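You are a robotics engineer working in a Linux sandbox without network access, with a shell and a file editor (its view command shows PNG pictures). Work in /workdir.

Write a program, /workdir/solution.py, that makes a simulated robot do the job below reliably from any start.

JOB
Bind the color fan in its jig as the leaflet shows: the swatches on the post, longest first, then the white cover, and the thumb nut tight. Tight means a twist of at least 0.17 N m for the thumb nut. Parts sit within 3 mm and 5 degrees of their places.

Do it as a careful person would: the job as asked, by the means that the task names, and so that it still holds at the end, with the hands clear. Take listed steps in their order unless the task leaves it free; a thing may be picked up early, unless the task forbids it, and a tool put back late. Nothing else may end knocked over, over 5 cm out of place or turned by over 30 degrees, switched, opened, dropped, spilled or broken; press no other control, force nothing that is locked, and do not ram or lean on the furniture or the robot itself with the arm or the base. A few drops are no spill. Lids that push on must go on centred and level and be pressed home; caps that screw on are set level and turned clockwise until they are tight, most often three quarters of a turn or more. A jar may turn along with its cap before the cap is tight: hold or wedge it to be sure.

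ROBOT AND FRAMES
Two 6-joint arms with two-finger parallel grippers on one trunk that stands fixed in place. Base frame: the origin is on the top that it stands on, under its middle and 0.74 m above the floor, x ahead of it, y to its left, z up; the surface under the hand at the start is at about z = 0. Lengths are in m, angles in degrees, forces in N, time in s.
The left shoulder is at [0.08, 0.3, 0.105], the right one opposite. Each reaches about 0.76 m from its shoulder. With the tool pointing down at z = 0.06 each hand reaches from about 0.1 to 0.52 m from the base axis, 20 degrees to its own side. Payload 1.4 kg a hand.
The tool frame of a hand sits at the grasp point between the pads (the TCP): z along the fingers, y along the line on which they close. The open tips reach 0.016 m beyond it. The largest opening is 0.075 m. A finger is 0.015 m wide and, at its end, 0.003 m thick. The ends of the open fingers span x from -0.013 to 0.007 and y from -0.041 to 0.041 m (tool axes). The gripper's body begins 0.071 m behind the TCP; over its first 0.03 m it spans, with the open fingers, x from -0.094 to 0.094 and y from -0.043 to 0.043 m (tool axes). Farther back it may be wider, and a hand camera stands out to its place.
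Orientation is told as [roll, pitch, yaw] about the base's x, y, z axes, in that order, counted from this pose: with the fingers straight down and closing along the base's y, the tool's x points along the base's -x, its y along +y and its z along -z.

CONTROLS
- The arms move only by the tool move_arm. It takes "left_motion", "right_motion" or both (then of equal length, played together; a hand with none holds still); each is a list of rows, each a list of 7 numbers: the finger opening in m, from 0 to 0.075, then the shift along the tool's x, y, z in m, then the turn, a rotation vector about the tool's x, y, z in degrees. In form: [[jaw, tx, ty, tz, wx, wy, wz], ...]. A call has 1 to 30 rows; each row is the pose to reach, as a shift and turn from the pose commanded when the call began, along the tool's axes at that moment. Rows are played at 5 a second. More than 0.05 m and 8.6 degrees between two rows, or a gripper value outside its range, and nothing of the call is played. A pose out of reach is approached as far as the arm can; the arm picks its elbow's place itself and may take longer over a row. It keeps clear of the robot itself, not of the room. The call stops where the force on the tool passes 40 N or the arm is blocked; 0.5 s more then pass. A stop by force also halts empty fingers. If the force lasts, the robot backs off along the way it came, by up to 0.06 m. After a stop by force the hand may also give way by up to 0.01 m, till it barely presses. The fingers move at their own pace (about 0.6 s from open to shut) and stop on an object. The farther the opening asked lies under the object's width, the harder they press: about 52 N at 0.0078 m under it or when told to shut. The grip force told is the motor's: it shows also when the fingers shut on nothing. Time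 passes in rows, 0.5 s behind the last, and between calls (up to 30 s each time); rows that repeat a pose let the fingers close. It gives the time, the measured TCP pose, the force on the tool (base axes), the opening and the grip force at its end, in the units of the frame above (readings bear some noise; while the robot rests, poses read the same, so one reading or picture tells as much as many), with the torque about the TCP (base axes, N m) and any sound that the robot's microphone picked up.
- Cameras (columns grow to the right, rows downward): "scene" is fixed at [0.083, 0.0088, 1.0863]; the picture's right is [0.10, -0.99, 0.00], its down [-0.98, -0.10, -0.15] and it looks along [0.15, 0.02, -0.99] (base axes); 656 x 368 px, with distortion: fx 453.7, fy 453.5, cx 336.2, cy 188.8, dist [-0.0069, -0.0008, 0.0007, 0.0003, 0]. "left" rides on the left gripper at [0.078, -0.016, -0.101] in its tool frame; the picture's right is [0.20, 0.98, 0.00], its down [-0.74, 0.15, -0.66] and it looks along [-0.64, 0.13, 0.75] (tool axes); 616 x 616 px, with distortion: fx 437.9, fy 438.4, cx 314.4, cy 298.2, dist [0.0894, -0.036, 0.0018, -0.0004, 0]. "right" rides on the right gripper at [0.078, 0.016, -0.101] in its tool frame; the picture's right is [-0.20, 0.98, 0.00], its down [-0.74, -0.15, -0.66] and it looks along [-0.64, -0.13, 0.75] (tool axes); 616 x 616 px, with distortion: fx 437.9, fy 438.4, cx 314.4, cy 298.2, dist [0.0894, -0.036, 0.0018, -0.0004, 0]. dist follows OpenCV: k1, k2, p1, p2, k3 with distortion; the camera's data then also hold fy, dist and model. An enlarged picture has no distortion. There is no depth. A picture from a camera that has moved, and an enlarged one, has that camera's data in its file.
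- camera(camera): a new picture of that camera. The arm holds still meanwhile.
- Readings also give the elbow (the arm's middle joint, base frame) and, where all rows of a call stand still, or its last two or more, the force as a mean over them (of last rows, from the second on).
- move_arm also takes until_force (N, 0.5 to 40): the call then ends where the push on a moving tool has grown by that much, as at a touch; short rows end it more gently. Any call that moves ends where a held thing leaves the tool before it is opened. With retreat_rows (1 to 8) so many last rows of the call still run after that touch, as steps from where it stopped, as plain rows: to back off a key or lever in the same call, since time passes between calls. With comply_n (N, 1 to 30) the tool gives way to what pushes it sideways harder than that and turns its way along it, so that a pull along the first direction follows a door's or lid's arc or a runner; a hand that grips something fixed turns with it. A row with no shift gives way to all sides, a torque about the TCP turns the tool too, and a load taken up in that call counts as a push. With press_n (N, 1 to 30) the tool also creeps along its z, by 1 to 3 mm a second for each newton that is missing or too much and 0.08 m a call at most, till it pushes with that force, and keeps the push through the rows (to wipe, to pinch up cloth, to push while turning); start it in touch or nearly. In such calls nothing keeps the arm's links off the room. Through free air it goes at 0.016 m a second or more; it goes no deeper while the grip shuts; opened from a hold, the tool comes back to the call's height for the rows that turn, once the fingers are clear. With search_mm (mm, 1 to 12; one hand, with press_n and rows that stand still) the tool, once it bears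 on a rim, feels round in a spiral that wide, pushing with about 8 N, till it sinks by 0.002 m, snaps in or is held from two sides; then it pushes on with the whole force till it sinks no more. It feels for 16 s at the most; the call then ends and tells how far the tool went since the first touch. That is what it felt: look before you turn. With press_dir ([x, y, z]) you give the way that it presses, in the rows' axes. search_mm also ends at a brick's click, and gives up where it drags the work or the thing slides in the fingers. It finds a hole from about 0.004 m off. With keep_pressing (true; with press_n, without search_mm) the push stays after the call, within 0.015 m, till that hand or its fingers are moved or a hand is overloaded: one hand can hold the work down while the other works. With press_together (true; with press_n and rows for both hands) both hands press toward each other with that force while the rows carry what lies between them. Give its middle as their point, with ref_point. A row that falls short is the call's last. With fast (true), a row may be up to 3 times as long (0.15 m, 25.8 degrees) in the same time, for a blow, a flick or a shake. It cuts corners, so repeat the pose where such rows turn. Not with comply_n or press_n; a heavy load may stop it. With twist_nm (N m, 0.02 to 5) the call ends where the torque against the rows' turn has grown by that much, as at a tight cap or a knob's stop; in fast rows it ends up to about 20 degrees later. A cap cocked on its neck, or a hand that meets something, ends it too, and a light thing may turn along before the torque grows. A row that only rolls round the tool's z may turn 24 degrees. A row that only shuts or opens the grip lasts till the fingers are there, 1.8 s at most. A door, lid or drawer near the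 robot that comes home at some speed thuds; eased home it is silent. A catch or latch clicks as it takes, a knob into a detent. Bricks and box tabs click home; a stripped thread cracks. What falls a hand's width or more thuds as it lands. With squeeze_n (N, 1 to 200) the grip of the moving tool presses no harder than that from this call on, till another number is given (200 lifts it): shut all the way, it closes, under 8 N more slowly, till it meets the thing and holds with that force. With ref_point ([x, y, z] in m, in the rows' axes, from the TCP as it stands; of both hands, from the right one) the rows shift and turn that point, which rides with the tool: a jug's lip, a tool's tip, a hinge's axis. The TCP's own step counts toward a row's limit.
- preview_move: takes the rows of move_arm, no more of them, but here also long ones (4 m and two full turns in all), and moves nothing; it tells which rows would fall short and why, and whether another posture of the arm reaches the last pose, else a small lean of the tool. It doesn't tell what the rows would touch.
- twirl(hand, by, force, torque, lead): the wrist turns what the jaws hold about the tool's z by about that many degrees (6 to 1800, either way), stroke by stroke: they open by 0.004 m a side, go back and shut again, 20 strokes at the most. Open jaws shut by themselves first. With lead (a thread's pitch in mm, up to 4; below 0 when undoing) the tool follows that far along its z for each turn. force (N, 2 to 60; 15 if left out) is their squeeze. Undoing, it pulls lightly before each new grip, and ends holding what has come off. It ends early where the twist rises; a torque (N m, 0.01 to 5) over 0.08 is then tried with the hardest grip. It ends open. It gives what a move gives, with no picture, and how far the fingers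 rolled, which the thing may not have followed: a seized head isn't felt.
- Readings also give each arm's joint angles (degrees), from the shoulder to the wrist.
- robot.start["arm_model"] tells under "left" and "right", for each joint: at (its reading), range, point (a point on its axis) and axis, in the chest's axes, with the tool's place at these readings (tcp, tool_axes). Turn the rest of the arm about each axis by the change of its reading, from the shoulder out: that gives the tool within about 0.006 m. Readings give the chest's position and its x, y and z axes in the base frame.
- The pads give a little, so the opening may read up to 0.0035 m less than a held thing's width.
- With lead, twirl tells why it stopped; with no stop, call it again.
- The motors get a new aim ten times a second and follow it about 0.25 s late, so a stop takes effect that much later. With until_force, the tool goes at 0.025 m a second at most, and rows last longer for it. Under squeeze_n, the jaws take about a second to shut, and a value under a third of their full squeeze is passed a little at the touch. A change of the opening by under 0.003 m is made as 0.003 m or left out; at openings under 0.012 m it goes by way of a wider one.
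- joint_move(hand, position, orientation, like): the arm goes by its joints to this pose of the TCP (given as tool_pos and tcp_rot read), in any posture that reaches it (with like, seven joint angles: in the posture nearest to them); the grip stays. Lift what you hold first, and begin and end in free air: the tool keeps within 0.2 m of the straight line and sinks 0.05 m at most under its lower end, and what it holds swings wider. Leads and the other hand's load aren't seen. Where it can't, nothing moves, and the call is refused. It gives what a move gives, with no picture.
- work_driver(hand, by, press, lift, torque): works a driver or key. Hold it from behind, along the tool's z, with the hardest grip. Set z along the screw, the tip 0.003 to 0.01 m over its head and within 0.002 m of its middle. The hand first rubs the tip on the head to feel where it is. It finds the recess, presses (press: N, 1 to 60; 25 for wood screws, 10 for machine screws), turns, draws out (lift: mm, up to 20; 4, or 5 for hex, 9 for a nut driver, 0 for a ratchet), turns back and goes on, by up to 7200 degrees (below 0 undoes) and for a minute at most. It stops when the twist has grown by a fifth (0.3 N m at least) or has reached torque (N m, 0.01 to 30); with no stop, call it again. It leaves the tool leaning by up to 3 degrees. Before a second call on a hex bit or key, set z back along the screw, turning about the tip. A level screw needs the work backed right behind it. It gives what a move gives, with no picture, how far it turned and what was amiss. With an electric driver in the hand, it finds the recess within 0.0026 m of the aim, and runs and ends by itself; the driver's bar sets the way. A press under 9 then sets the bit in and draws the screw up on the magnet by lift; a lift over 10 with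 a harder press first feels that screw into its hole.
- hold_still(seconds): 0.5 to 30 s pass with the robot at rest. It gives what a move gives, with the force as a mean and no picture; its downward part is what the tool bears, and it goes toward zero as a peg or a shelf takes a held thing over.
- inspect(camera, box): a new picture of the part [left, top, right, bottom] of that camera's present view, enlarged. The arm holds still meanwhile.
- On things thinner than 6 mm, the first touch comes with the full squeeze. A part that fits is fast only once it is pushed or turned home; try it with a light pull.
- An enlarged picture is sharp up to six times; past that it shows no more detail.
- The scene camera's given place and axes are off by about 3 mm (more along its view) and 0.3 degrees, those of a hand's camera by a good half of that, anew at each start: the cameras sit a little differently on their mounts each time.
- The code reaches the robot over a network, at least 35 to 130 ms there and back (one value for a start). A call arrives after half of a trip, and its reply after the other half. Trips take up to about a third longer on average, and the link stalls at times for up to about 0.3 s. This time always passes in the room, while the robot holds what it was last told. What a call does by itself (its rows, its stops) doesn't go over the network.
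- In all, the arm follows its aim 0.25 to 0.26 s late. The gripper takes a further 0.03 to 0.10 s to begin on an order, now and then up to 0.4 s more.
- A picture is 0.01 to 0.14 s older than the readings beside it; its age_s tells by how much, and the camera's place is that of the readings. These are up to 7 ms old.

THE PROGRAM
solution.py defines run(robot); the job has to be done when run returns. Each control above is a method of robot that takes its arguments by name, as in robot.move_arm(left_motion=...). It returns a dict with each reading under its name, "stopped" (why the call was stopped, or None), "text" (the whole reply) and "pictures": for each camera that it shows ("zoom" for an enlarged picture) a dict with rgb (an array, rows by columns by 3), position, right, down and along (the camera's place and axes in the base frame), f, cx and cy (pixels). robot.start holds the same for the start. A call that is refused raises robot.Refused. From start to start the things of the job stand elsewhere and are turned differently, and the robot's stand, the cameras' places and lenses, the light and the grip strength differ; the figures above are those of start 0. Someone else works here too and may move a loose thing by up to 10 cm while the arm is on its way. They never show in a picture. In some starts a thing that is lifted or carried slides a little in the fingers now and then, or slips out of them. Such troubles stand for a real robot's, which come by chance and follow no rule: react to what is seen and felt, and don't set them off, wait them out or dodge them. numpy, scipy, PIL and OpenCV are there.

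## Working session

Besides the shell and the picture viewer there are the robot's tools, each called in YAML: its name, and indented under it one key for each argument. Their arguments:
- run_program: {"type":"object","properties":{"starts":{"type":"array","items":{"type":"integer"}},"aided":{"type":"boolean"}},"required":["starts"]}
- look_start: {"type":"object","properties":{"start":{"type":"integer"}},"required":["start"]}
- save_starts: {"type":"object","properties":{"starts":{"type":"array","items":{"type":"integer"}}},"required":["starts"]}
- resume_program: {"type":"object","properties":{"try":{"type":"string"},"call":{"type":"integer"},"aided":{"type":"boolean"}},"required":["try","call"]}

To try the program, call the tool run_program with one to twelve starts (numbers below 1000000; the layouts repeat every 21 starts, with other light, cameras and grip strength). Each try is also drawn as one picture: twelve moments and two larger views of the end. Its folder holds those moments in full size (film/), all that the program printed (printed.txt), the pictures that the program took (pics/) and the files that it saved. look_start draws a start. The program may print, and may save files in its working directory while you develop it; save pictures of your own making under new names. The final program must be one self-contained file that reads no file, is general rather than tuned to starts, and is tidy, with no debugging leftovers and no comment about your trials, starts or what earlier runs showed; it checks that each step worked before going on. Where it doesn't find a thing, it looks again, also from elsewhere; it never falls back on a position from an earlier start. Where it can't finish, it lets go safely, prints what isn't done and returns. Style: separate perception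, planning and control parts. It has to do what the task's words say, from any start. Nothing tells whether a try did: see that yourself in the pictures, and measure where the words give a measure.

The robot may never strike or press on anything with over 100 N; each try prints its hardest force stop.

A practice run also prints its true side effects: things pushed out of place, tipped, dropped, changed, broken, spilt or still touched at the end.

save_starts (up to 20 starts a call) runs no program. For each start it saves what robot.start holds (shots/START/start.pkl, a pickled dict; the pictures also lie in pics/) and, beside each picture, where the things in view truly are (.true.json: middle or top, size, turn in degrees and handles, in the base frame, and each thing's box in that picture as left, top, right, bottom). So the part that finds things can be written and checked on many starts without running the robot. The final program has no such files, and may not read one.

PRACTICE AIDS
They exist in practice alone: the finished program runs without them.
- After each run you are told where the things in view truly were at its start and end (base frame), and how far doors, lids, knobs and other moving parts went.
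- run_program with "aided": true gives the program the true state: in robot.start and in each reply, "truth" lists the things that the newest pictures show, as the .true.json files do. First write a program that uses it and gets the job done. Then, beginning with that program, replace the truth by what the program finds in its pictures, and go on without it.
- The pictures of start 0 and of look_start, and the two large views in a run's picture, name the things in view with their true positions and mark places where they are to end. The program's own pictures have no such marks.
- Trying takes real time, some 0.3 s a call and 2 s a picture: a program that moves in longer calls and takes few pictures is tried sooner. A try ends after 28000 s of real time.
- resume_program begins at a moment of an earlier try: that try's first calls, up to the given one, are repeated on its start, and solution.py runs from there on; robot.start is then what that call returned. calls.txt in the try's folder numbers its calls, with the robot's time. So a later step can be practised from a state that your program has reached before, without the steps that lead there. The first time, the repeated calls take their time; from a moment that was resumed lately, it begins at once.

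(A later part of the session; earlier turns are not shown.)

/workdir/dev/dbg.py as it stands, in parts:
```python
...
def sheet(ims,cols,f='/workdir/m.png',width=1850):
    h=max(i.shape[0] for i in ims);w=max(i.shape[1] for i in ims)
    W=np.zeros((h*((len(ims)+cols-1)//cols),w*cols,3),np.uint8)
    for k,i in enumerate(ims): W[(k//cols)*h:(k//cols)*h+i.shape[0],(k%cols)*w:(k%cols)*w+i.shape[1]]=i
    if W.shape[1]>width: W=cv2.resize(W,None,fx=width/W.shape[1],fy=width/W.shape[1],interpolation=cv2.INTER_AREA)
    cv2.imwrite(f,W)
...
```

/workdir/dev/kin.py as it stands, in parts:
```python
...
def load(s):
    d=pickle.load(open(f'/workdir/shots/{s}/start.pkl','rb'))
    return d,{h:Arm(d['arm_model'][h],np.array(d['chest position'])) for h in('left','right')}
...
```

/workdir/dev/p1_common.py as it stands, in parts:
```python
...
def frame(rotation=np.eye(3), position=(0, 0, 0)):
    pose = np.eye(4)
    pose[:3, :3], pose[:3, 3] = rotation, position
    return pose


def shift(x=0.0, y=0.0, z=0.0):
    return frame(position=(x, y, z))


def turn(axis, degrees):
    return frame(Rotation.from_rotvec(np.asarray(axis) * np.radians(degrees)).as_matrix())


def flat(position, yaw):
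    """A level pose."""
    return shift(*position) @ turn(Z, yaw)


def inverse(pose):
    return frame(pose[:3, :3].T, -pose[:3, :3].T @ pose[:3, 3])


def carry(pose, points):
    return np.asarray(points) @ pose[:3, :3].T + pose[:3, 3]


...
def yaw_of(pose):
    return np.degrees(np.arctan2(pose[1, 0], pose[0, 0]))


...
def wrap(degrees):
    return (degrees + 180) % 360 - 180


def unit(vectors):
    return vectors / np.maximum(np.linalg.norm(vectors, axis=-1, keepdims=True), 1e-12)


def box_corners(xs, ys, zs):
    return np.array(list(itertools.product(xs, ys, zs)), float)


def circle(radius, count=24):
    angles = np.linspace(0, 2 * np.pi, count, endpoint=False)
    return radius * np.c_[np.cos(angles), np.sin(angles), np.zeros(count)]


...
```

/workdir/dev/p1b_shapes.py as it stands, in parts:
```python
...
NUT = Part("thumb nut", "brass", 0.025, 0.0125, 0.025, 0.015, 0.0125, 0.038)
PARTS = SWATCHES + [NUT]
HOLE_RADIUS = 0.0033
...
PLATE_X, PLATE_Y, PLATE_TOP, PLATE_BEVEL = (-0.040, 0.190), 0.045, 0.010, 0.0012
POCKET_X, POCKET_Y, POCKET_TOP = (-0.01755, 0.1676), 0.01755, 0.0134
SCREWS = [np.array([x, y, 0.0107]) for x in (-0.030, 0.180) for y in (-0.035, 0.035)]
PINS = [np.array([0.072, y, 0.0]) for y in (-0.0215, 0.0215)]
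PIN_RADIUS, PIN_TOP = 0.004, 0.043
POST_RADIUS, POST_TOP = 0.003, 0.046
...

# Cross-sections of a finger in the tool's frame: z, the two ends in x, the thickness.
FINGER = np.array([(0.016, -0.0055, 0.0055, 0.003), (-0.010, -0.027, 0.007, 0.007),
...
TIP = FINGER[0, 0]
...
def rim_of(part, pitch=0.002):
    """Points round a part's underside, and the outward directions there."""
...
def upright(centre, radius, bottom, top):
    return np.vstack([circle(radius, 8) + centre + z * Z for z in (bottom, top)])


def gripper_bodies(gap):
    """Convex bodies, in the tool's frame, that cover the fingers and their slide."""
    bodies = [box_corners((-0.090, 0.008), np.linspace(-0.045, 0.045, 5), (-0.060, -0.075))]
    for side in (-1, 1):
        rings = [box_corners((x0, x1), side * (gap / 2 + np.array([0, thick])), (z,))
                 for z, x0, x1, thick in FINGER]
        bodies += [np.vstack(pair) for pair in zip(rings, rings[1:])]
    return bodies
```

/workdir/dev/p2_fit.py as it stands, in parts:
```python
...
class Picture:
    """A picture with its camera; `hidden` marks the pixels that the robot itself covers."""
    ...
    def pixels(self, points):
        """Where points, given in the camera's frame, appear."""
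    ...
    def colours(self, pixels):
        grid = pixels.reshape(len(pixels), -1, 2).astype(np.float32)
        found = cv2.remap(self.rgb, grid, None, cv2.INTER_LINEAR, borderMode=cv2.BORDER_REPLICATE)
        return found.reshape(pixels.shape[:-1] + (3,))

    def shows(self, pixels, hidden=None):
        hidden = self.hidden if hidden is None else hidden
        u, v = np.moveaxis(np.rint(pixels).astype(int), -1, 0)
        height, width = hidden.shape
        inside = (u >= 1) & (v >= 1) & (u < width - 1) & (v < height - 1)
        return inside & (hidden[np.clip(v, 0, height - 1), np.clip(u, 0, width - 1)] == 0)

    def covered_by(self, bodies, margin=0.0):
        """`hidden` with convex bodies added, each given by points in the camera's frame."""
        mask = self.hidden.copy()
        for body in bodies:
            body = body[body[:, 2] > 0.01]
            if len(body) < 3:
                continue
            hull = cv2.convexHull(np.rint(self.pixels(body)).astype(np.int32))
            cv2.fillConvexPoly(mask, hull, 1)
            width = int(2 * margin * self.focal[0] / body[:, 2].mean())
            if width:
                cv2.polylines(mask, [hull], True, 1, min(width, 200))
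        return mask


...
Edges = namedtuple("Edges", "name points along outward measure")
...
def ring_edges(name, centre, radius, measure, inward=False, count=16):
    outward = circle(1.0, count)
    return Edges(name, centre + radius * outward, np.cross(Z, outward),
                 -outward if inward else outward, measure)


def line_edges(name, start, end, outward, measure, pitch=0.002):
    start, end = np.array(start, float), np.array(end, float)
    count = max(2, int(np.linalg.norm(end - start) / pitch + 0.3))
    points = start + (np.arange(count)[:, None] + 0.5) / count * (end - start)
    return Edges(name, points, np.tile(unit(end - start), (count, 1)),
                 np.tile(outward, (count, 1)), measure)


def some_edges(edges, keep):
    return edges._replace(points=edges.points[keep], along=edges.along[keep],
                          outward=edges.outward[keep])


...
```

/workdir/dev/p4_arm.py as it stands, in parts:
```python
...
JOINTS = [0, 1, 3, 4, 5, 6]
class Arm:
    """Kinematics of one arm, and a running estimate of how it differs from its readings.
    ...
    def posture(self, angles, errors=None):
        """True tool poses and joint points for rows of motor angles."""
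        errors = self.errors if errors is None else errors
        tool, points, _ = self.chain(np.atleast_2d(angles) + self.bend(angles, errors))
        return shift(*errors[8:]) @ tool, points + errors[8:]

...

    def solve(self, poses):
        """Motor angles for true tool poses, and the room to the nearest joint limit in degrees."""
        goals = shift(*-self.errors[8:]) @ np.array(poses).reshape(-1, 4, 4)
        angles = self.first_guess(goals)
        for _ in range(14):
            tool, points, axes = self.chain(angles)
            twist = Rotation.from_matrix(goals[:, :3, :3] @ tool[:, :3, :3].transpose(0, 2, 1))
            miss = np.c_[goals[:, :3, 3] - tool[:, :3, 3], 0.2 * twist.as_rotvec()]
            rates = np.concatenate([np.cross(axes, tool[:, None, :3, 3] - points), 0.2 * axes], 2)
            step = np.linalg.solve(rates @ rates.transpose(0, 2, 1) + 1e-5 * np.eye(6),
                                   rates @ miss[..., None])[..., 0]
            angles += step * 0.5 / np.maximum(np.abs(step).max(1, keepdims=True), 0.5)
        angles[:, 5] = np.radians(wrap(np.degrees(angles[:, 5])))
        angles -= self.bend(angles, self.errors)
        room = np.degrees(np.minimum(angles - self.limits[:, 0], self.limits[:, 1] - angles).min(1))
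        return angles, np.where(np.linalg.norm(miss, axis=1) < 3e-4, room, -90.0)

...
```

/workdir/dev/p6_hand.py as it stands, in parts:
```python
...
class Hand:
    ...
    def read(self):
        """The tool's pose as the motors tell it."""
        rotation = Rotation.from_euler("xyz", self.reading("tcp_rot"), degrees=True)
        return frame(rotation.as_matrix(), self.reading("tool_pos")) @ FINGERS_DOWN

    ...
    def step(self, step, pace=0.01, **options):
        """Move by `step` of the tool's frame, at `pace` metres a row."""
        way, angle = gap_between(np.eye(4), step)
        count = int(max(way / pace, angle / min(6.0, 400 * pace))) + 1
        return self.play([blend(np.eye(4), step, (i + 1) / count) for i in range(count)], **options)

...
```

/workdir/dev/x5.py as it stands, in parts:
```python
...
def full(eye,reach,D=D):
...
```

```bash
cd /workdir
cat > dev/y6.py <<'E'
for f in('p1_common','p1b_shapes','p2_fit','p3_outline','dbg'): exec(open(f'/workdir/dev/{f}.py').read())
import json
def log(s): return pickle.load(open(f'/workdir/runs/00{6+s//10}_start{s}/log.pkl','rb'))
def truth(s):
    T={t['name']:t for t in json.load(open(f'/workdir/shots/{s}/pics/000_scene.true.json'))['things']}
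    for e in log(s):
        for t in e['truth'] or []: T.setdefault(t['name'] if t['name']!='drying rest' else 'rest%d'%(t['centre'][1]>-0.2),t)
    out={}
    for p in PARTS:
        t=T.get('fan front cover' if p.colour=='white' else p.name)
        if t: out[p.name]=flat(t['centre'],t['yaw'])@shift(p.back-p.length/2,0,-p.height/2)
    t=T.get('fan back cover')
    if t: out['jig']=flat((*t['centre'][:2],0),t['yaw'])@shift(-0.075)
    t=T.get('fan leaflet')
    if t: out['leaflet']=flat((*t['centre'][:2],0),t['yaw'])
    return out
if __name__=='__main__':
  np.set_printoptions(precision=2)
  for s in range(20):
    T=truth(s); P=[Picture(e['pic']) for e in log(s) if e['tag']=='park']
    def col(pts):
        c=[]
        for p in P:
            uv=p.pixels(carry(inverse(p.pose),pts)); c+=list(p.colours(uv)[p.shows(uv)])
        return np.median(c,0) if c else np.zeros(3)
    tab=col(np.c_[np.random.uniform(0.1,0.6,500),np.random.uniform(-0.5,0.3,500),np.zeros(500)]); o='%2d %s'%(s,tab.astype(int))
    def d(c):
        h,sa,v=cv2.cvtColor((c/tab)[None,None].astype(np.float32),cv2.COLOR_RGB2HSV)[0,0]; return ' |%4d %.2f %.2f'%(wrap(h),sa,v)
    for p in PARTS:
        o+=d(col(carry(T[p.name],np.c_[np.linspace(0.02,p.length-0.05,20),np.zeros(20),np.zeros(20)+0.004] if p is not NUT else circle(0.007)+0.015*Z))) if p.name in T else ' |'+' '*14
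    if 'jig' in T: o+=d(col(carry(T['jig'],[[x,y,0.01] for x in np.linspace(0,0.15,9) for y in(-.033,.033)])))+d(col(carry(T['jig'],[[x,0,0.014] for x in np.linspace(0.02,0.15,9)])))
    print(o,'' if 'leaflet' in T else 'noleaflet')
E
python dev/y6.py
```

```text
 0 [143 145 128] |   0 0.69 1.11 |  21 0.74 1.45 |  45 0.71 1.45 | 129 0.50 0.82 |-133 0.64 1.16 | -66 0.04 1.47 |  38 0.68 0.71 |  30 0.41 1.16 | -94 0.10 0.43 
 1 [163 151 122] |   0 0.67 1.16 |  22 0.76 1.39 |  46 0.73 1.46 | 128 0.49 0.88 |-134 0.65 1.14 | -50 0.04 1.13 |  40 0.63 0.90 |  30 0.43 1.21 | -81 0.08 0.43 
 2 [143 136 114] |   0 0.65 1.16 |  20 0.73 1.42 |  45 0.72 1.39 | 129 0.46 0.90 |-133 0.63 1.14 | -76 0.05 1.40 |  38 0.72 0.72 |  28 0.41 1.17 | -90 0.09 0.43 
 3 [116 114  96] |   0 0.68 1.18 |  20 0.74 1.43 |  45 0.73 1.44 | 128 0.49 0.86 |-133 0.63 1.10 | -83 0.06 1.56 |  49 0.35 0.60 |  28 0.42 1.18 | -96 0.09 0.45 
 4 [138 129 110] |   0 0.68 1.14 |  20 0.73 1.35 |  46 0.71 1.44 | 131 0.49 0.86 |-133 0.64 1.07 | -93 0.06 1.48 |  39 0.67 0.96 |  29 0.41 1.17 | -94 0.09 0.42 
 5 [132 125 110] |  -1 0.66 1.16 |  20 0.75 1.37 |  45 0.72 1.43 | 130 0.48 0.89 |-133 0.63 1.11 | -86 0.05 1.27 |  40 0.67 0.69 |  29 0.43 1.20 | -94 0.09 0.41 
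 6 [141 129 104] |   0 0.66 1.15 |  21 0.76 1.44 |  45 0.72 1.52 | 127 0.47 0.86 |-132 0.66 1.20 | -63 0.06 1.41 |  37 0.69 0.89 |  28 0.43 1.17 | -72 0.09 0.42 noleaflet
 7 [131 131 119] |   0 0.68 1.16 |  21 0.77 1.45 |  36 0.11 0.45 | 129 0.48 0.85 |-134 0.66 1.14 | -33 0.06 1.15 |  37 0.67 0.85 |  29 0.43 1.20 | -86 0.10 0.42 
 8 [145 139 117] |  -2 0.64 1.05 |  20 0.74 1.42 |  44 0.70 1.53 | 130 0.44 0.79 |-133 0.63 1.18 | -78 0.06 1.25 |  39 0.66 0.73 |  28 0.41 1.14 | -90 0.10 0.44 
 9 [125 127 110] |  -1 0.66 1.18 |  20 0.75 1.39 |  44 0.71 1.44 | 129 0.46 0.88 |-132 0.62 1.10 | -50 0.05 1.21 |  47 0.57 0.66 |  28 0.44 1.17 | -93 0.10 0.42 
10 [136 128 106] |   0 0.69 1.12 |  21 0.76 1.45 |  45 0.73 1.47 | 130 0.49 0.83 |-134 0.66 1.19 | -92 0.06 1.53 |  40 0.63 1.50 |  29 0.41 1.16 | -93 0.09 0.41 
11 [137 136 117] |  -1 0.65 1.24 |  20 0.75 1.47 |  44 0.71 1.49 | 128 0.47 0.94 |-133 0.65 1.20 | -66 0.05 1.57 |  37 0.71 0.73 |  29 0.43 1.21 | -95 0.10 0.43 
12 [140 134 111] |   0 0.67 1.17 |  21 0.75 1.45 |  45 0.72 1.41 | 129 0.47 0.92 |-133 0.65 1.17 | -98 0.09 0.48 |  39 0.66 0.70 |  30 0.43 1.13 | -98 0.11 0.44 
13 [146 147 127] |   0 0.69 1.23 |  20 0.74 1.43 |  46 0.74 1.45 | 129 0.49 0.91 |-144 0.33 0.64 | -78 0.06 1.54 |  38 0.64 0.83 |  29 0.42 1.21 | -95 0.09 0.43 
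14 [148 143 119] |   0 0.66 1.17 |  21 0.76 1.44 |  45 0.72 1.46 | 128 0.47 0.85 |-133 0.65 1.17 | -59 0.05 1.24 |  39 0.64 1.46 |  28 0.42 1.18 | -87 0.10 0.44 
15 [152 139 116] |   0 0.65 1.12 |  22 0.75 1.45 |  46 0.71 1.52 | 128 0.46 0.88 |-133 0.65 1.22 | -61 0.04 0.39 |  38 0.66 0.68 |  30 0.43 1.19 | -77 0.08 0.43 
16 [146 141 122] |   0 0.67 1.15 |  22 0.77 1.42 |  46 0.73 1.51 | 128 0.48 0.91 |-134 0.67 1.20 | -55 0.04 1.16 |  35 0.56 0.97 |  30 0.40 1.13 | -91 0.08 0.43 
17 [141 130 105] |  -1 0.69 1.18 |  22 0.78 1.40 |  46 0.76 1.48 | 129 0.50 0.87 |-133 0.68 1.16 | -76 0.05 1.27 |  38 0.70 0.79 |  29 0.43 1.20 | -89 0.10 0.41 
18 [131 128 108] |  -1 0.67 1.23 |  20 0.74 1.47 |  44 0.70 1.57 | 129 0.48 0.91 |-133 0.63 1.20 | -60 0.05 1.32 |  38 0.66 0.84 |  28 0.43 1.20 | -78 0.10 0.42 
19 [149 149 132] |  -1 0.65 1.09 |  21 0.71 1.45 |  45 0.69 1.42 | 129 0.48 0.86 |-133 0.62 1.17 | -70 0.05 1.17 |  38 0.64 0.96 |  30 0.41 1.17 | -99 0.10 0.45 
```

```bash
cd /workdir && python - <<'E'
s=open('dev/p2_fit.py').read()
s=s.replace('''    def covered_by(self, bodies, margin=0.0):''','''    def table_colour(self):
        """The middle one of the picture's greyish colours."""
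        colours = self.rgb[::4, ::4][self.hidden[::4, ::4] == 0]
        high, low = colours.max(1), colours.min(1)
        grey = colours[(high > 50) & (low > 0.66 * high)]
        return np.median(grey, 0) if len(grey) > 100 else np.full(3, 128.0)

    def hide(self, bodies, margin):
        """Mark convex bodies, given in the map's frame, as hidden."""
        self.hidden = self.covered_by([carry(inverse(self.pose), b) for b in bodies], margin)

    def covered_by(self, bodies, margin=0.0):''')
open('dev/p2_fit.py','w').write(s)
E
cat > dev/p3_outline.py <<'E'
# --------------------------------------------------------------------------------------
# Perception: colours and outlines of the things
# --------------------------------------------------------------------------------------

# Hue, its tolerance and the range of saturation, with the table's colour counted as grey.
TINTS = {"red": (0, 11, 0.42, 1.1), "orange": (20, 8, 0.60, 1.1), "yellow": (45, 9, 0.50, 1.1),
         "green": (129, 35, 0.25, 1.1), "blue": (227, 30, 0.35, 1.1),
         "brass": (39, 10, 0.50, 1.1), "wood": (30, 11, 0.27, 0.62)}


def ramp(values, middle, width):
    return np.clip(0.5 + (values - middle) / width, 0, 1)


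def hsv_of(colours):
    rows = np.ascontiguousarray(colours, np.float32).reshape(-1, 1, 3)
    return np.moveaxis(cv2.cvtColor(rows, cv2.COLOR_RGB2HSV).reshape(colours.shape), -1, 0)


def evidence(name, colours):
    """From 0 to 1, how well colours (relative to the table's) suit a named one."""
    hue, saturation, value = hsv_of(colours)
    if name == "white":
        return ramp(value, 1.17, 0.16) * ramp(-saturation, -0.22, 0.1)
    if name == "table":
        return ramp(-np.abs(value - 0.95), -0.33, 0.1) * ramp(-saturation, -0.18, 0.1)
    if name == "black":
        return ramp(-value, -0.65, 0.2) * ramp(-saturation, -0.35, 0.1)
    middle, tolerance, least, most = TINTS[name]
    return ramp(-np.abs(wrap(hue - middle)), -tolerance, 0.5 * tolerance) * ramp(value, 0.2, 0.1) \
        * ramp(saturation, least, 0.12) * ramp(-saturation, -most, 0.12)


def woodiness(colours):
    return (colours[..., 0] - colours[..., 2]) / 100


def darkness(colours):
    return -2 * np.log(colours.mean(-1) + 5)


def contrast(colours):
    """The measure that best parts the two sides of the edge near the middle of each row."""
    middle = colours.shape[1] // 2
    change = colours[:, middle - 9:middle - 3].mean(1) - colours[:, middle + 4:middle + 10].mean(1)
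    size = np.linalg.norm(change, axis=1, keepdims=True)
    return np.einsum("ijk,ik->ij", colours, unit(change) / np.maximum(size, 35.0))


def fingertip_outline(gap):
    """The edges of the two fingertips that the hand's own camera sees, in the tool's frame."""
    edges = []
    for side in (-1, 1):
        for out, *ends in [(1, (0.0055, 0.0032, 0.014), (0.0062, 0.0048, 0.002)),
                           (-1, (0.004, 0, TIP), (-0.004, 0, TIP)),
                           (-1, (-0.0066, 0, 0.0145), (-0.0195, 0, 0.0))]:
            start, end = (np.array(ends) + gap / 2 * Y) * [1, side, 1]
            edges.append(line_edges("finger", start, end, out * side * Y, darkness, 0.0012))
    return lambda eye, reach: edges


def jig_outline(eye, reach):
    """The edges of the jig's wood: round the plate, round the pocket and round the screws."""
    def sides(xs, y):
        return [(np.array([xs[0], -y, 0]), np.array([xs[0], y, 0]), -X),
                (np.array([xs[1], -y, 0]), np.array([xs[1], y, 0]), X),
                (np.array([xs[0], y, 0]), np.array([xs[1], y, 0]), Y),
                (np.array([xs[0], -y, 0]), np.array([xs[1], -y, 0]), -Y)]

    edges = []
    for start, end, out in sides(PLATE_X, PLATE_Y):
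        height = PLATE_BEVEL if (eye - start) @ out > 0 else PLATE_TOP - PLATE_BEVEL
        ray = unit(np.array([(eye - start) @ out, eye[2] - height]))
        offset = height * Z + PLATE_BEVEL * ((ray[1] - 1) * out - ray[0] * Z)
        edges.append(line_edges("end" if out[0] else "side", start + offset, end + offset, out,
                                woodiness, 0.002 if out[0] else 0.003))
    for start, end, out in sides(POCKET_X, POCKET_Y):
        edges.append(line_edges("pocket", start + POCKET_TOP * Z, end + POCKET_TOP * Z, -out,
                                woodiness, 0.002 if out[0] else 0.004))
    if reach < 0.004:
        edges += [ring_edges("end", at, 0.004, woodiness, inward=True) for at in SCREWS]
    return edges


def jig_bodies():
    return [upright(0 * Z, POST_RADIUS, 0.014, POST_TOP)] \
        + [upright(pin, PIN_RADIUS, POCKET_TOP, PIN_TOP) for pin in PINS]


def part_outline(part, table):
    """A part's silhouette, found by its colour; from close by also its top face and its hole."""
    def tint(colours):
        if part.colour == "white":
            return 3 * np.log(colours.min(-1) + 10)
        return evidence(part.colour, colours / table)

    points, outward = rim_of(part)
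    along = np.cross(Z, outward)
    ends = np.abs(outward[:, 0]) > 0.5
    top = points + part.height * Z

    def outline(eye, reach):
        facing = np.sum(unit(eye - points) * outward, 1)
        fine = reach < 0.0015
        rim = Edges("side", np.where(facing[:, None] > 0, points, top), along, outward,
                    contrast if fine else tint)
        edges = [some_edges(rim, ~ends), some_edges(rim, ends)._replace(name="end")]
        if fine:
            brink = Edges("brink", top, along, outward, contrast)
            edges += [some_edges(brink, facing * part.height > 0.002),
                      ring_edges("hole", part.height * Z, HOLE_RADIUS, contrast, True, 24)]
        return edges
    return outline


def face_share(picture, part, pose, table):
    """The share of a part's top face that has the part's colour, of what is in view."""
    points, outward = rim_of(part)
    inner = carry(pose, points - 0.004 * outward + part.height * Z)
    pixels = picture.pixels(inner)
    seen = picture.shows(pixels) & (inner[:, 2] > 0.02)
    if seen.sum() < 8:
        return 0.0
    colours = picture.colours(pixels[seen]) / table
    if part.colour == "white":
        _, saturation, value = hsv_of(colours)
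        return np.mean((saturation < 0.25) & (value > 0.9))
    return evidence(part.colour, colours).mean()


# --------------------------------------------------------------------------------------
# Perception: finding things from above
# --------------------------------------------------------------------------------------

class TopView:
    """Pictures laid onto a square of a level plane, in colours relative to the table's."""

    def __init__(self, pictures, tables, centre, reach, pitch):
        self.pitch, self.height = pitch, centre[2]
        self.corner = np.array(centre[:2]) - reach
        steps = np.arange(0, 2 * reach, pitch)
        grid = np.dstack([*np.meshgrid(steps, steps), 0 * np.add.outer(steps, steps)])
        grid += [*self.corner, self.height]
        self.colours = np.ones(grid.shape, np.float32)
        self.seen = np.zeros(grid.shape[:2], bool)
        for picture, table in zip(pictures, tables):
            points = carry(inverse(picture.pose), grid)
            pixels = picture.pixels(points)
            fresh = picture.shows(pixels) & (points[..., 2] > 0.02) & ~self.seen
            self.colours[fresh] = picture.colours(pixels)[fresh] / table
            self.seen |= fresh

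    def cells(self, points):
        return (np.asarray(points)[..., :2] - self.corner) / self.pitch

    def sample(self, layer, points):
        cells = self.cells(points).astype(np.float32).reshape(-1, points.shape[-2], 2)
        found = cv2.remap(layer.astype(np.float32), cells, None, cv2.INTER_LINEAR)
        return found.reshape(points.shape[:-1])

    def ignore(self, points):
        """Count the convex area round these points as not seen."""
        mask = np.ones(self.seen.shape, np.uint8)
        cv2.fillConvexPoly(mask, cv2.convexHull(np.rint(self.cells(points)).astype(np.int32)), 0)
        self.seen &= mask > 0

    def layer(self, name):
        """The evidence for a colour; white is told against the brightness round about."""
        colours = self.colours
        if name == "white":
            _, saturation, value = hsv_of(colours)
            grey = np.where(self.seen & (saturation < 0.2), value, 1.0)
            light = cv2.medianBlur(np.clip(100 * grey, 30, 255).astype(np.uint8),
                                   int(0.045 / self.pitch) * 2 + 1)
            colours = colours * (100 / light)[..., None]
        return evidence(name, colours) * self.seen

    def match(self, patches, yaws, within=None):
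        """The best place for a pattern of (layer, (x0, x1, y0, y1), weight) rectangles."""
        size = int(max(np.hypot(max(-x0, x1), max(-y0, y1)) for _, (x0, x1, y0, y1), _ in patches)
                   / self.pitch) + 2
        top, left, bottom, right = within or (0, 0, *self.seen.shape)
        x, y = np.meshgrid(*[np.arange(-size, size + 1) * self.pitch] * 2)
        layers = {id(layer): np.pad(layer.astype(np.float32), size)[top:bottom + 2 * size, left:right + 2 * size]
                  for layer, _, _ in patches}
        best = (-np.inf, None)
        for yaw in yaws:
            cos, sin = np.cos(np.radians(yaw)), np.sin(np.radians(yaw))
            u, v = cos * x + sin * y, cos * y - sin * x
            kernels = dict.fromkeys(layers, 0)
            for layer, (x0, x1, y0, y1), weight in patches:
                inside = ramp(np.minimum(u - x0, x1 - u), 0, self.pitch) \
                    * ramp(np.minimum(v - y0, y1 - v), 0, self.pitch)
                kernels[id(layer)] = kernels[id(layer)] + weight * inside * self.pitch ** 2
            score = sum(cv2.matchTemplate(layers[k], kernels[k].astype(np.float32), cv2.TM_CCORR)
                        for k in layers)
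            row, column = np.unravel_index(score.argmax(), score.shape)
            if score[row, column] > best[0]:
                place = self.corner + self.pitch * np.array([left + column, top + row])
                best = (float(score[row, column]), flat((*place, 0), yaw))
        return best

    def blobs(self, layer, area, margin):
        """Windows round the largest patches of a layer, each with the direction of its length."""
        solid = cv2.morphologyEx((layer > 0.5).astype(np.uint8), cv2.MORPH_OPEN, np.ones((3, 3)))
        _, labels, stats, _ = cv2.connectedComponentsWithStats(solid)
        margin = int(margin / self.pitch)
        for label in 1 + np.argsort(-stats[1:, 4])[:6]:
            left, top, width, height, count = stats[label]
            if count * self.pitch ** 2 > area:
                yield (max(top - margin, 0), max(left - margin, 0),
                       min(top + height + margin, len(layer)), min(left + width + margin, len(layer)))


def best_of(matches, least):
    score, pose = max(matches, key=lambda match: match[0], default=(-np.inf, None))
    return (score, pose) if score > least else (0.0, None)


def match_anywhere(view, patches, window):
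    """Match a pattern that looks the same from both ends, first roughly and then finely."""
    yaw = yaw_of(view.match(patches, np.arange(0, 180, 9), window)[1])
    return view.match(patches, yaw + np.arange(-6, 7, 1.0), window)


def find_part(view, part):
    """A score and the level pose of a part whose top lies about in the view's plane."""
    layer = view.layer(part.colour)
    fits = (2 * layer - 1) * view.seen
    x, y = part.length / 2, part.width / 2
    area = part.length * part.width
    if part is NUT:
        core, gap, band = 0.0095, 0.018, 0.026
        patches = [(fits, (-core, core, -core, core), 1 / (2 * core) ** 2),
                   (layer, (-band, band, -band, band), -0.5 / (band ** 2 - gap ** 2)),
                   (layer, (-gap, gap, -gap, gap), 0.5 / (band ** 2 - gap ** 2))]
        matches = [view.match(patches, [0], w) for w in view.blobs(layer, 0.25 * area, 0.01)]
    else:
        patches = [(fits, (-x, x, -y, y), 1 / area),
                   (layer, (-x - 0.012, x + 0.012, -y - 0.012, y + 0.012), -1 / area),
                   (layer, (-x - 0.002, x + 0.002, -y - 0.002, y + 0.002), 1 / area)]
        matches = [match_anywhere(view, patches, w) for w in view.blobs(layer, 0.15 * area, 0.04)]
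    score, middle = best_of(matches, 0.3)
    if middle is None:
        return 0.0, None
    poses = [middle @ turn(Z, yaw) @ shift(part.back - x, 0, view.height - part.height)
             for yaw in (0, 180)]
    return score, max(poses, key=lambda pose: hole_score(view, layer, pose))


def hole_score(view, layer, pose):
    """How much a spot near the pose's origin looks like a hole; 0.3 where it is not seen."""
    centres = carry(pose, box_corners(np.arange(-0.004, 0.0041, 0.001), (-0.002, 0, 0.002), (0,)))
    if view.sample(view.seen, centres).min() < 0.5:
        return 0.3
    shade = layer * ramp(hsv_of(view.colours)[2] / np.median(
        view.sample(hsv_of(view.colours)[2], centres[:, None] + circle(0.008))), 0.7, 0.4)
    ring = view.sample(shade, centres[:, None] + circle(0.007))
    core = view.sample(shade, centres[:, None] + circle(0.0015, 6))
    return (np.percentile(ring, 15, axis=1) - core.mean(1)).max()


def find_jig(view):
    """The jig's pose, from a view at the height of its pocket; None if it is not seen."""
    wood, black = view.layer("wood"), view.layer("black")
    fits = (2 * wood - 1) * view.seen
    x, y = np.ptp(PLATE_X) / 2, PLATE_Y
    pocket = np.array([-1, 1, 0, 0]) * np.ptp(POCKET_X) / 2 + np.array([0, 0, -1, 1]) * POCKET_Y
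    area = 4 * x * y
    patches = [(fits, (-x, x, -y, y), 1 / area), (fits, pocket, -1 / area), (black, pocket, 1 / area),
               (wood, (-x - 0.02, x + 0.02, -y - 0.02, y + 0.02), -1 / area),
               (wood, (-x - 0.006, x + 0.006, -y - 0.006, y + 0.006), 1 / area)]
    _, middle = best_of([match_anywhere(view, patches, w) for w in view.blobs(wood, 0.1 * area, 0.03)], 0.3)
    if middle is None:
        return None
    poses = [middle @ turn(Z, yaw) @ shift(-np.mean(PLATE_X)) for yaw in (0, 180)]
    return max(poses, key=lambda pose: post_score(view, pose))


def post_score(view, jig):
    """How much the back cover's black is broken round the place of the post."""
    points = carry(jig, box_corners(np.arange(-0.011, 0.021, 0.001), np.arange(-0.012, 0.0121, 0.001), (0,)))
    if view.sample(view.seen, points).mean() < 0.9:
        return 0.1
    value = view.sample(hsv_of(view.colours)[2], points)
    return np.ptp(np.percentile(value, [1, 99])) / np.median(value) - 0.2


E
cat > dev/y7.py <<'E'
exec(open('/workdir/dev/y6.py').read().split('if __name')[0])
import time
ims=[]
for s in(6,8,7,12,15,9):
    P=[Picture(e['pic']) for e in log(s) if e['tag']=='park']; F=[Picture(e['pic']) for e in log(s) if e['tag']=='parkfull'][0]
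    tab=np.median([p.table_colour() for p in P],0); print(s,tab,F.table_colour(),truth(s).get('leaflet',np.eye(4))[:2,3])
    v=TopView(P,[tab]*len(P),(0.4,-0.15,0.016),0.6,0.002); im=(v.colours*130).clip(0,255).astype(np.uint8)[...,::-1]*v.seen[...,None]
    ims.append(np.ascontiguousarray(im.transpose(1,0,2)[::-1,::-1]))
sheet(ims,3)
E
python dev/y7.py
```

```text
6 [140. 129. 105.] [136. 126. 102.] [0. 0.]
8 [143.5 139.  117.5] [139. 134. 114.] [ 0.605 -0.239]
7 [131.  132.  120.5] [128. 126. 116.] [ 0.574 -0.023]
12 [142.5 139.5 116. ] [139. 135. 114.] [ 0.563 -0.118]
15 [151.  140.  117.5] [146. 134. 112.] [ 0.569 -0.263]
9 [126. 129. 113.] [121. 124. 107.] [0.587 0.049]
```

View /workdir/m.png

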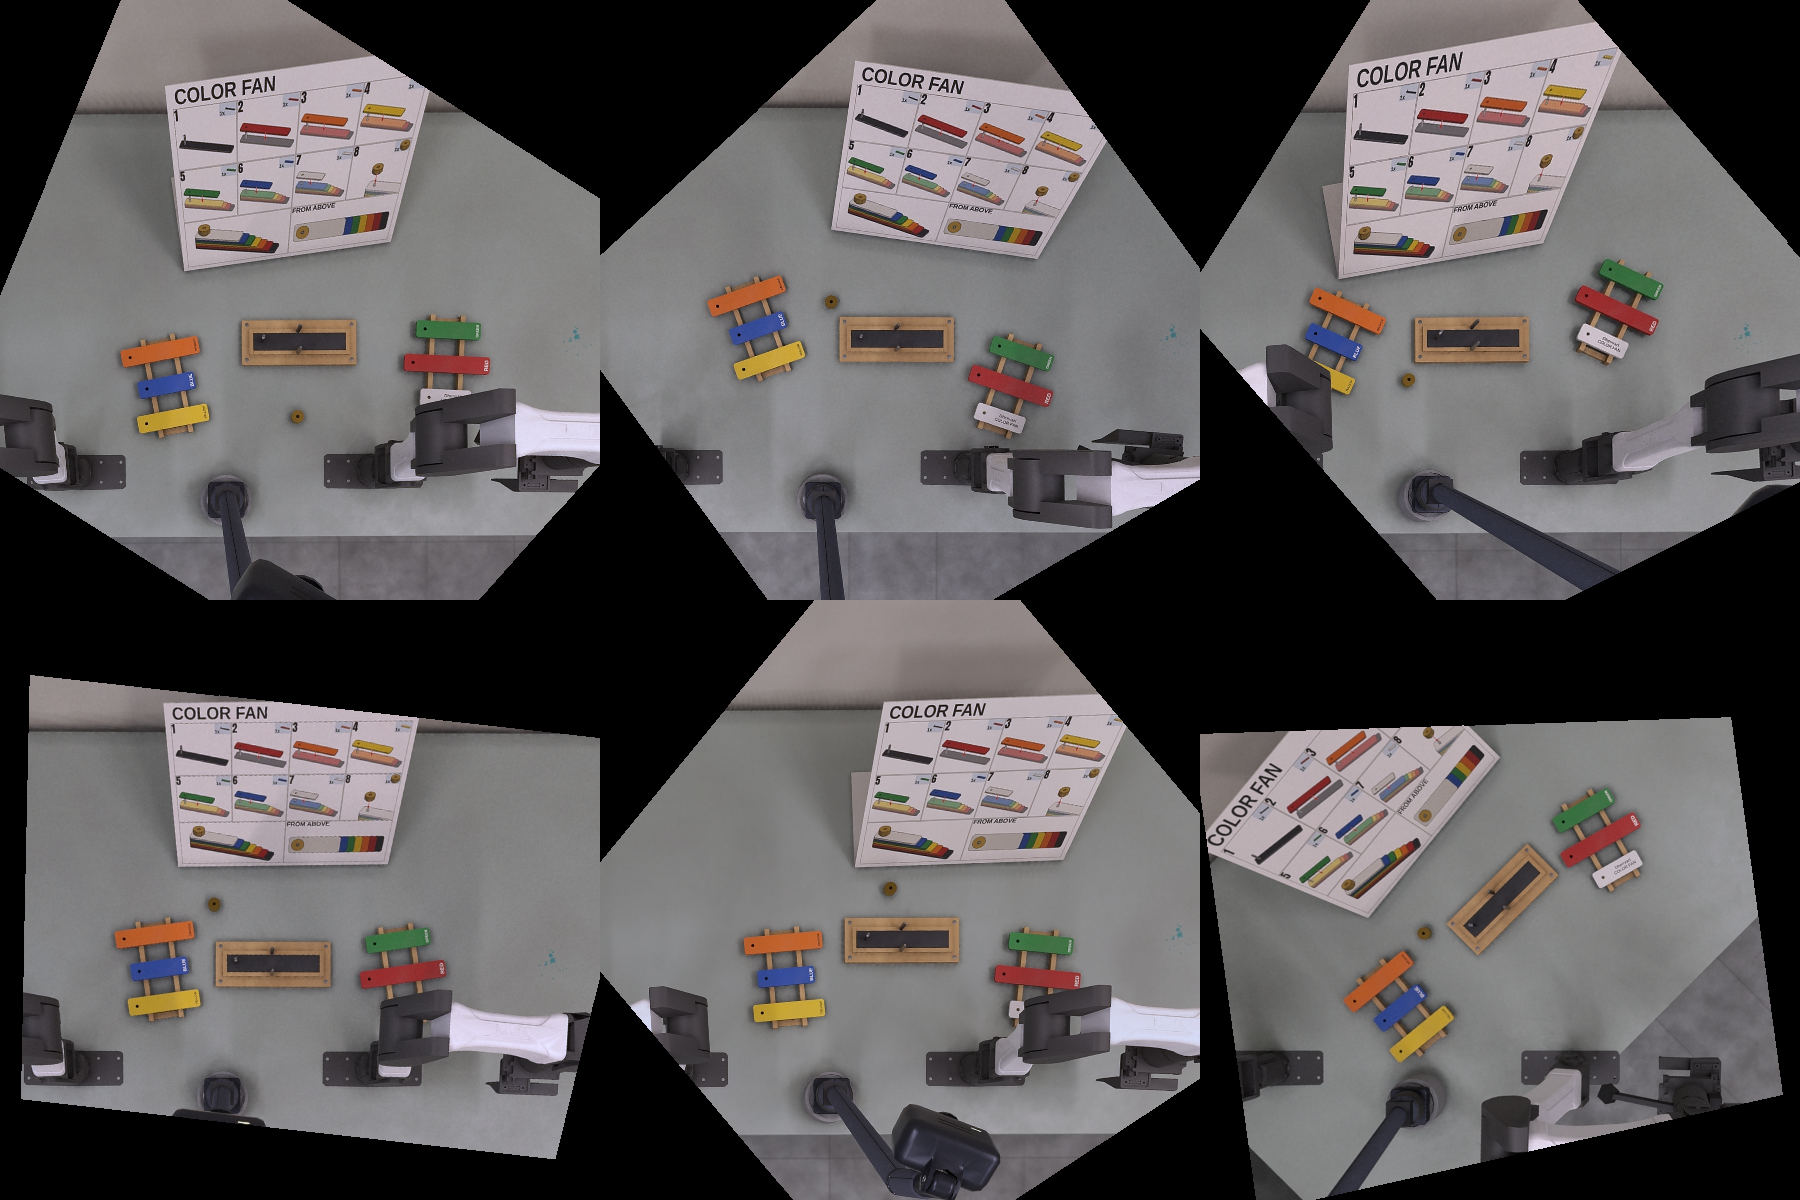

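```bash
cd /workdir && python - <<'E'
s=open('dev/p3_outline.py').read()
s=s.replace('''    if name == "white":
        return ramp(value, 1.17, 0.16) * ramp(-saturation, -0.22, 0.1)
    if name == "table":
        return ramp(-np.abs(value - 0.95), -0.33, 0.1) * ramp(-saturation, -0.18, 0.1)
''','''    if name == "white":  # brighter than the table, and less green
        rosy = np.minimum(colours[..., 0], colours[..., 2]) / np.maximum(colours[..., 1], 0.01) - 1
        return ramp(value + 3 * np.clip(rosy, -0.02, 0.04), 1.2, 0.16) * ramp(-saturation, -0.22, 0.1)
''')
s+='''def find_leaflet(view):
    """The leaflet's pose, from a view of the table; None if its foot is not seen."""
    white = evidence("white", view.colours) * view.seen
    paper = (2 * np.maximum(white, ramp(hsv_of(view.colours)[1], 0.3, 0.1) * 0.6) - 1) * view.seen
    half = LEAFLET_WIDTH / 2
    patches = [(paper, (0, 0.03, -half, half), 0.5 / (0.06 * half)),
               (paper, (0.03, 0.15, -half, half), 0.5 / (0.24 * half)),
               (white, (-0.03, 0, -half, half), -0.5 / (0.06 * half)),
               (white, (0, 0.03, half, half + 0.03), -50), (white, (0, 0.03, -half - 0.03, -half), -50)]
    matches = [view.match(patches, [yaw]) for yaw in np.arange(-80, 81, 2.0)]
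    facing = [(score, pose) for score, pose in matches if unit(pose[:3, 3]) @ pose[:3, 0] > 0.3]
    return best_of(facing, 0.3)[1]


'''
open('dev/p3_outline.py','w').write(s)
s=open('dev/p1b_shapes.py').read()
s=s.replace('''# Cross-sections of a finger''','''# The leaflet's frame sits at the middle of its foot, with x toward its back.
LEAFLET_WIDTH, LEAFLET_TOP, LEAFLET_DEPTH = 0.42, (0.138, 0.265), 0.195

# Cross-sections of a finger''')
s=s.replace('''def gripper_bodies(gap):''','''def leaflet_body():
    section = [(0, 0), LEAFLET_TOP, (LEAFLET_DEPTH, 0)]
    return np.array([(x, side * LEAFLET_WIDTH / 2, z) for x, z in section for side in (-1, 1)])


def gripper_bodies(gap):''')
s=s.replace("box_corners((-0.090, 0.008), np.linspace(-0.045, 0.045, 5), (-0.060, -0.075))","box_corners((-0.090, 0.008), np.linspace(-0.045, 0.045, 5), (-0.066, -0.080))")
open('dev/p1b_shapes.py','w').write(s)
s=open('dev/p4_arm.py').read()
s=s.replace('''    def solve(self, poses):''','''    def bodies(self, angles):
        """Convex bodies, in the map's frame, that cover the arm."""
        tool, points = self.posture(angles)
        cube = 0.042 * box_corners((-1, 1), (-1, 1), (-1, 1))
        links = [np.vstack([a + cube, b + cube]) for a, b in zip(points[0], points[0, 1:])]
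        hand = [box_corners((-0.10, 0.012), (-0.07, 0.07), (-0.17, TIP)),
                box_corners((0, 0.105), (-0.035, 0.035), (-0.13, -0.09))]
        return links + [carry(tool[0], body) for body in hand]

    def solve(self, poses):''')
open('dev/p4_arm.py','w').write(s)
E
cat > dev/y8.py <<'E'
exec(open('/workdir/dev/y6.py').read().split('if __name')[0]); exec(open('/workdir/dev/p4_arm.py').read())
import time
for s in range(20):
    S=pickle.load(open(f'/workdir/shots/{s}/start.pkl','rb')); A={h:Arm(S['arm_model'][h],np.array(S['chest position'])) for h in('left','right')}; T=truth(s); P=[]; t0=time.time()
    for rd,pic in [(e['read'],e['pic']) for e in log(s) if e['tag']=='park']+[(S,S['pictures']['scene'])]:
        p=Picture(pic); p.hide([b for h in A for b in A[h].bodies(np.radians(np.array(rd[h+'_joint angles'])[JOINTS]))],0.008); P.append(p)
    tab=[np.median([p.table_colour() for p in P],0)]*len(P)
    L=find_leaflet(TopView(P,tab,(0.4,-0.15,0.0),0.6,0.005)); o='%2d'%s
    def e(a,b): d=inverse(a)@b; return '%3.0f %3.0f %4.0f'%(d[0,3]*1e3,d[1,3]*1e3,yaw_of(d))
    o+=' L '+(e(T['leaflet']@turn(Z,90)@shift(-0.096),L) if 'leaflet' in T and L is not None else str(L is not None))
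    for p in P: p.hide([carry(L,leaflet_body())],0.01)
    v=TopView(P,tab,(0.4,-0.15,0.015),0.6,0.0015); J=find_jig(v); o+=' J '+(e(T['jig'],J) if J is not None and 'jig' in T else str(J is not None))
    o+=' %.2f/%.2f'%(post_score(v,J),post_score(v,J@shift(0.15)@turn(Z,180)))
    for part in PARTS:
        sc,p=find_part(v,part)
        if p is not None and part is not NUT: v.ignore(carry(p,rim_of(part)[0]+0.004*rim_of(part)[1]))
        o+=' |%.2f '%sc+(e(T[part.name],p) if p is not None and part.name in T else '     -      ')
    print(o,'%.0fs'%(time.time()-t0))
E
python dev/y8.py
```

```text
 0 L  -1  -8    1 J   5  -5   -0 1.08/-0.09 |0.93   5  -2    0 |0.91   4  -7   -0 |0.95   6  -6   -0 |0.92   5  -2    0 |0.90   6  -5   -0 |0.83   7  -2    0 |0.90   4   5 -171 2s
 1 L  -2   4   -1 J  -7  -5   -0 1.33/-0.09 |0.92  -7  -3   -0 |0.94  -6  -1   -0 |0.95  -6  -2    1 |0.90  -8  -4   -0 |0.88  -4  -0   -0 |0.80  -7  -3   -0 |0.90   1  -5  165 2s
 2 L   3   5    0 J  -2  -1   -0 1.21/-0.03 |0.93  -3  -0   -0 |0.91  -3   1   -0 |0.95  -3  -0   -0 |0.92  -1  -1   -0 |0.90  -3   2   -0 |0.78  -1  -1   -0 |0.92   1   0   -5 2s
 3 L  68  25   -1 J  -7   3   -0 1.46/-0.05 |0.93  -9  -0   -0 |0.95 -10   5   -0 |0.97  -9   5   -0 |0.91  -9  -1   -0 |0.90 -10   5   -0 |0.85  -9  -1   -0 |0.47 386 362    3 2s
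 4 L   3  -6    1 J  -1  -1   -0 1.13/-0.02 |0.92   2   1   -0 |0.92   1   0   -0 |0.95   2   1   -1 |0.91   2   0   -0 |0.88   0   0   -0 |0.84   3  -0   -0 |0.93   1  -0   82 2s
 5 L   4   4    1 J  -6  -1   -0 1.34/-0.04 |0.92  -6  -4   -0 |0.95  -5   3    0 |0.96  -4   3    0 |0.91  -6  -4   -0 |0.89  -2   3    0 |0.87  -5  -3   -0 |0.94   5   2 -130 2s
 6 L True J  -2  -4   -0 1.76/-0.05 |0.94   2   0   -0 |0.95  -1  -3   -0 |0.95   0  -4   -0 |0.91   2  -0   -0 |0.91  -0  -3   -0 |0.31  68   1 -179 |0.89  -2  -1   26 2s
 7 L   9 -12    0 J  -5   1    1 0.50/-0.05 |0.92  -6   6   -0 |0.96  -5   1    1 |0.48  -3  -0    2 |0.91  -5   6   -0 |0.91  -3   2    1 |0.86  -3   7   -0 |0.92   1  -4 -109 2s
 8 L   6  -4    0 J  -6   3   -0 1.17/-0.04 |0.93  -6   2   -0 |0.92  -3   8   -1 |0.94  -3   7   -1 |0.91  -5   1   -0 |0.91  -2   6   -0 |0.78  -5   2   -0 |0.87  -6   1  120 2s
 9 L  10   4   -1 J  -7   4   -0 1.39/-0.07 |0.91  -9   4   -0 |0.95  -8   8   -1 |0.97  -7   6   -0 |0.89  -8   3   -0 |0.89  -8   7   -1 |0.88 -10   4   -0 |0.93   4   7  -31 2s
10 L   2   6   -1 J   1  -4   -0 1.54/-0.07 |0.93  -0  -1   -0 |0.94   1  -2   -0 |0.97   2  -2   -0 |0.91  -2  -2   -0 |0.91   1  -2   -0 |0.82   0  -2   -0 |0.87   3   1 -174 2s
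11 L   2  -3    0 J   0  -2   -0 1.20/-0.09 |0.91   1  -3   -0 |0.94   1   0   -0 |0.97   1  -1   -0 |0.90   1  -3   -0 |0.89  -0  -1   -0 |0.88   1  -2   -0 |0.94   2  -1   70 2s
12 L   8  -0   -1 J  -2   3   -0 1.27/-0.04 |0.92  -1   4   -1 |0.96  -3   6   -0 |0.96  -2   6   -0 |0.90  -1   5   -1 |0.91  -3   6   -0 |0.00      -       |0.94   0   6   57 2s
13 L   8 -18   -1 J  -7  -2   -0 0.35/-0.07 |0.91  -4   1   -0 |0.75  -3   2   -0 |0.73  -4   1   -0 |0.89  -4  -1    1 |0.76  -4   1   -0 |0.88  -1   1   -0 |0.91  -5  -3  114 2s
14 L  51 -56    1 J  -2  -4   -0 1.23/-0.11 |0.92  -3  -4   -0 |0.93   1  -2   -0 |0.95   1  -2   -0 |0.90  -4  -4   -0 |0.89   1  -1   -0 |0.82  -3  -2   -0 |0.89  -2   2   27 2s
15 L   6 -19    0 J   4   1   -0 1.65/-0.09 |0.93   7   5   -0 |0.95   7   1    0 |0.96   8   1    0 |0.91   7   4   -0 |0.92   8   2    0 |0.34 -326 -264 -174 |0.90   6   1   72 2s
16 L   1 -13    0 J -14  -3   -0 1.08/-0.00 |0.91 -12  -3   -0 |0.97  -9  -0    0 |0.00      -       |0.90 -11  -3   -0 |0.91  -9  -1    1 |0.56  -7  -2   -0 |0.91  -9   9   32 2s
17 L  72 -89    2 J   2  -1   -0 0.86/-0.01 |0.93   3   2   -0 |0.97   3   2    1 |0.96   4   2    1 |0.91   4   1    1 |0.90   2   4   -0 |0.83   7   3   -0 |0.88   3   0   73 2s
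18 L  -0   9   -1 J  -6  -2   -0 1.44/-0.02 |0.94  -4  -3   -0 |0.94  -4   4   -1 |0.95  -5   4   -1 |0.92  -5  -3   -0 |0.91  -5   4   -1 |0.81  -5  -2   -0 |0.91   1   6  -64 2s
19 L   4  -2    0 J   3   3   -0 1.32/-0.10 |0.91   2   2   -0 |0.89   1   5   -0 |0.94   4   4   -0 |0.90   1   3   -0 |0.88   3   3   -0 |0.78   4   3   -0 |0.88   3   1   53 2s
```

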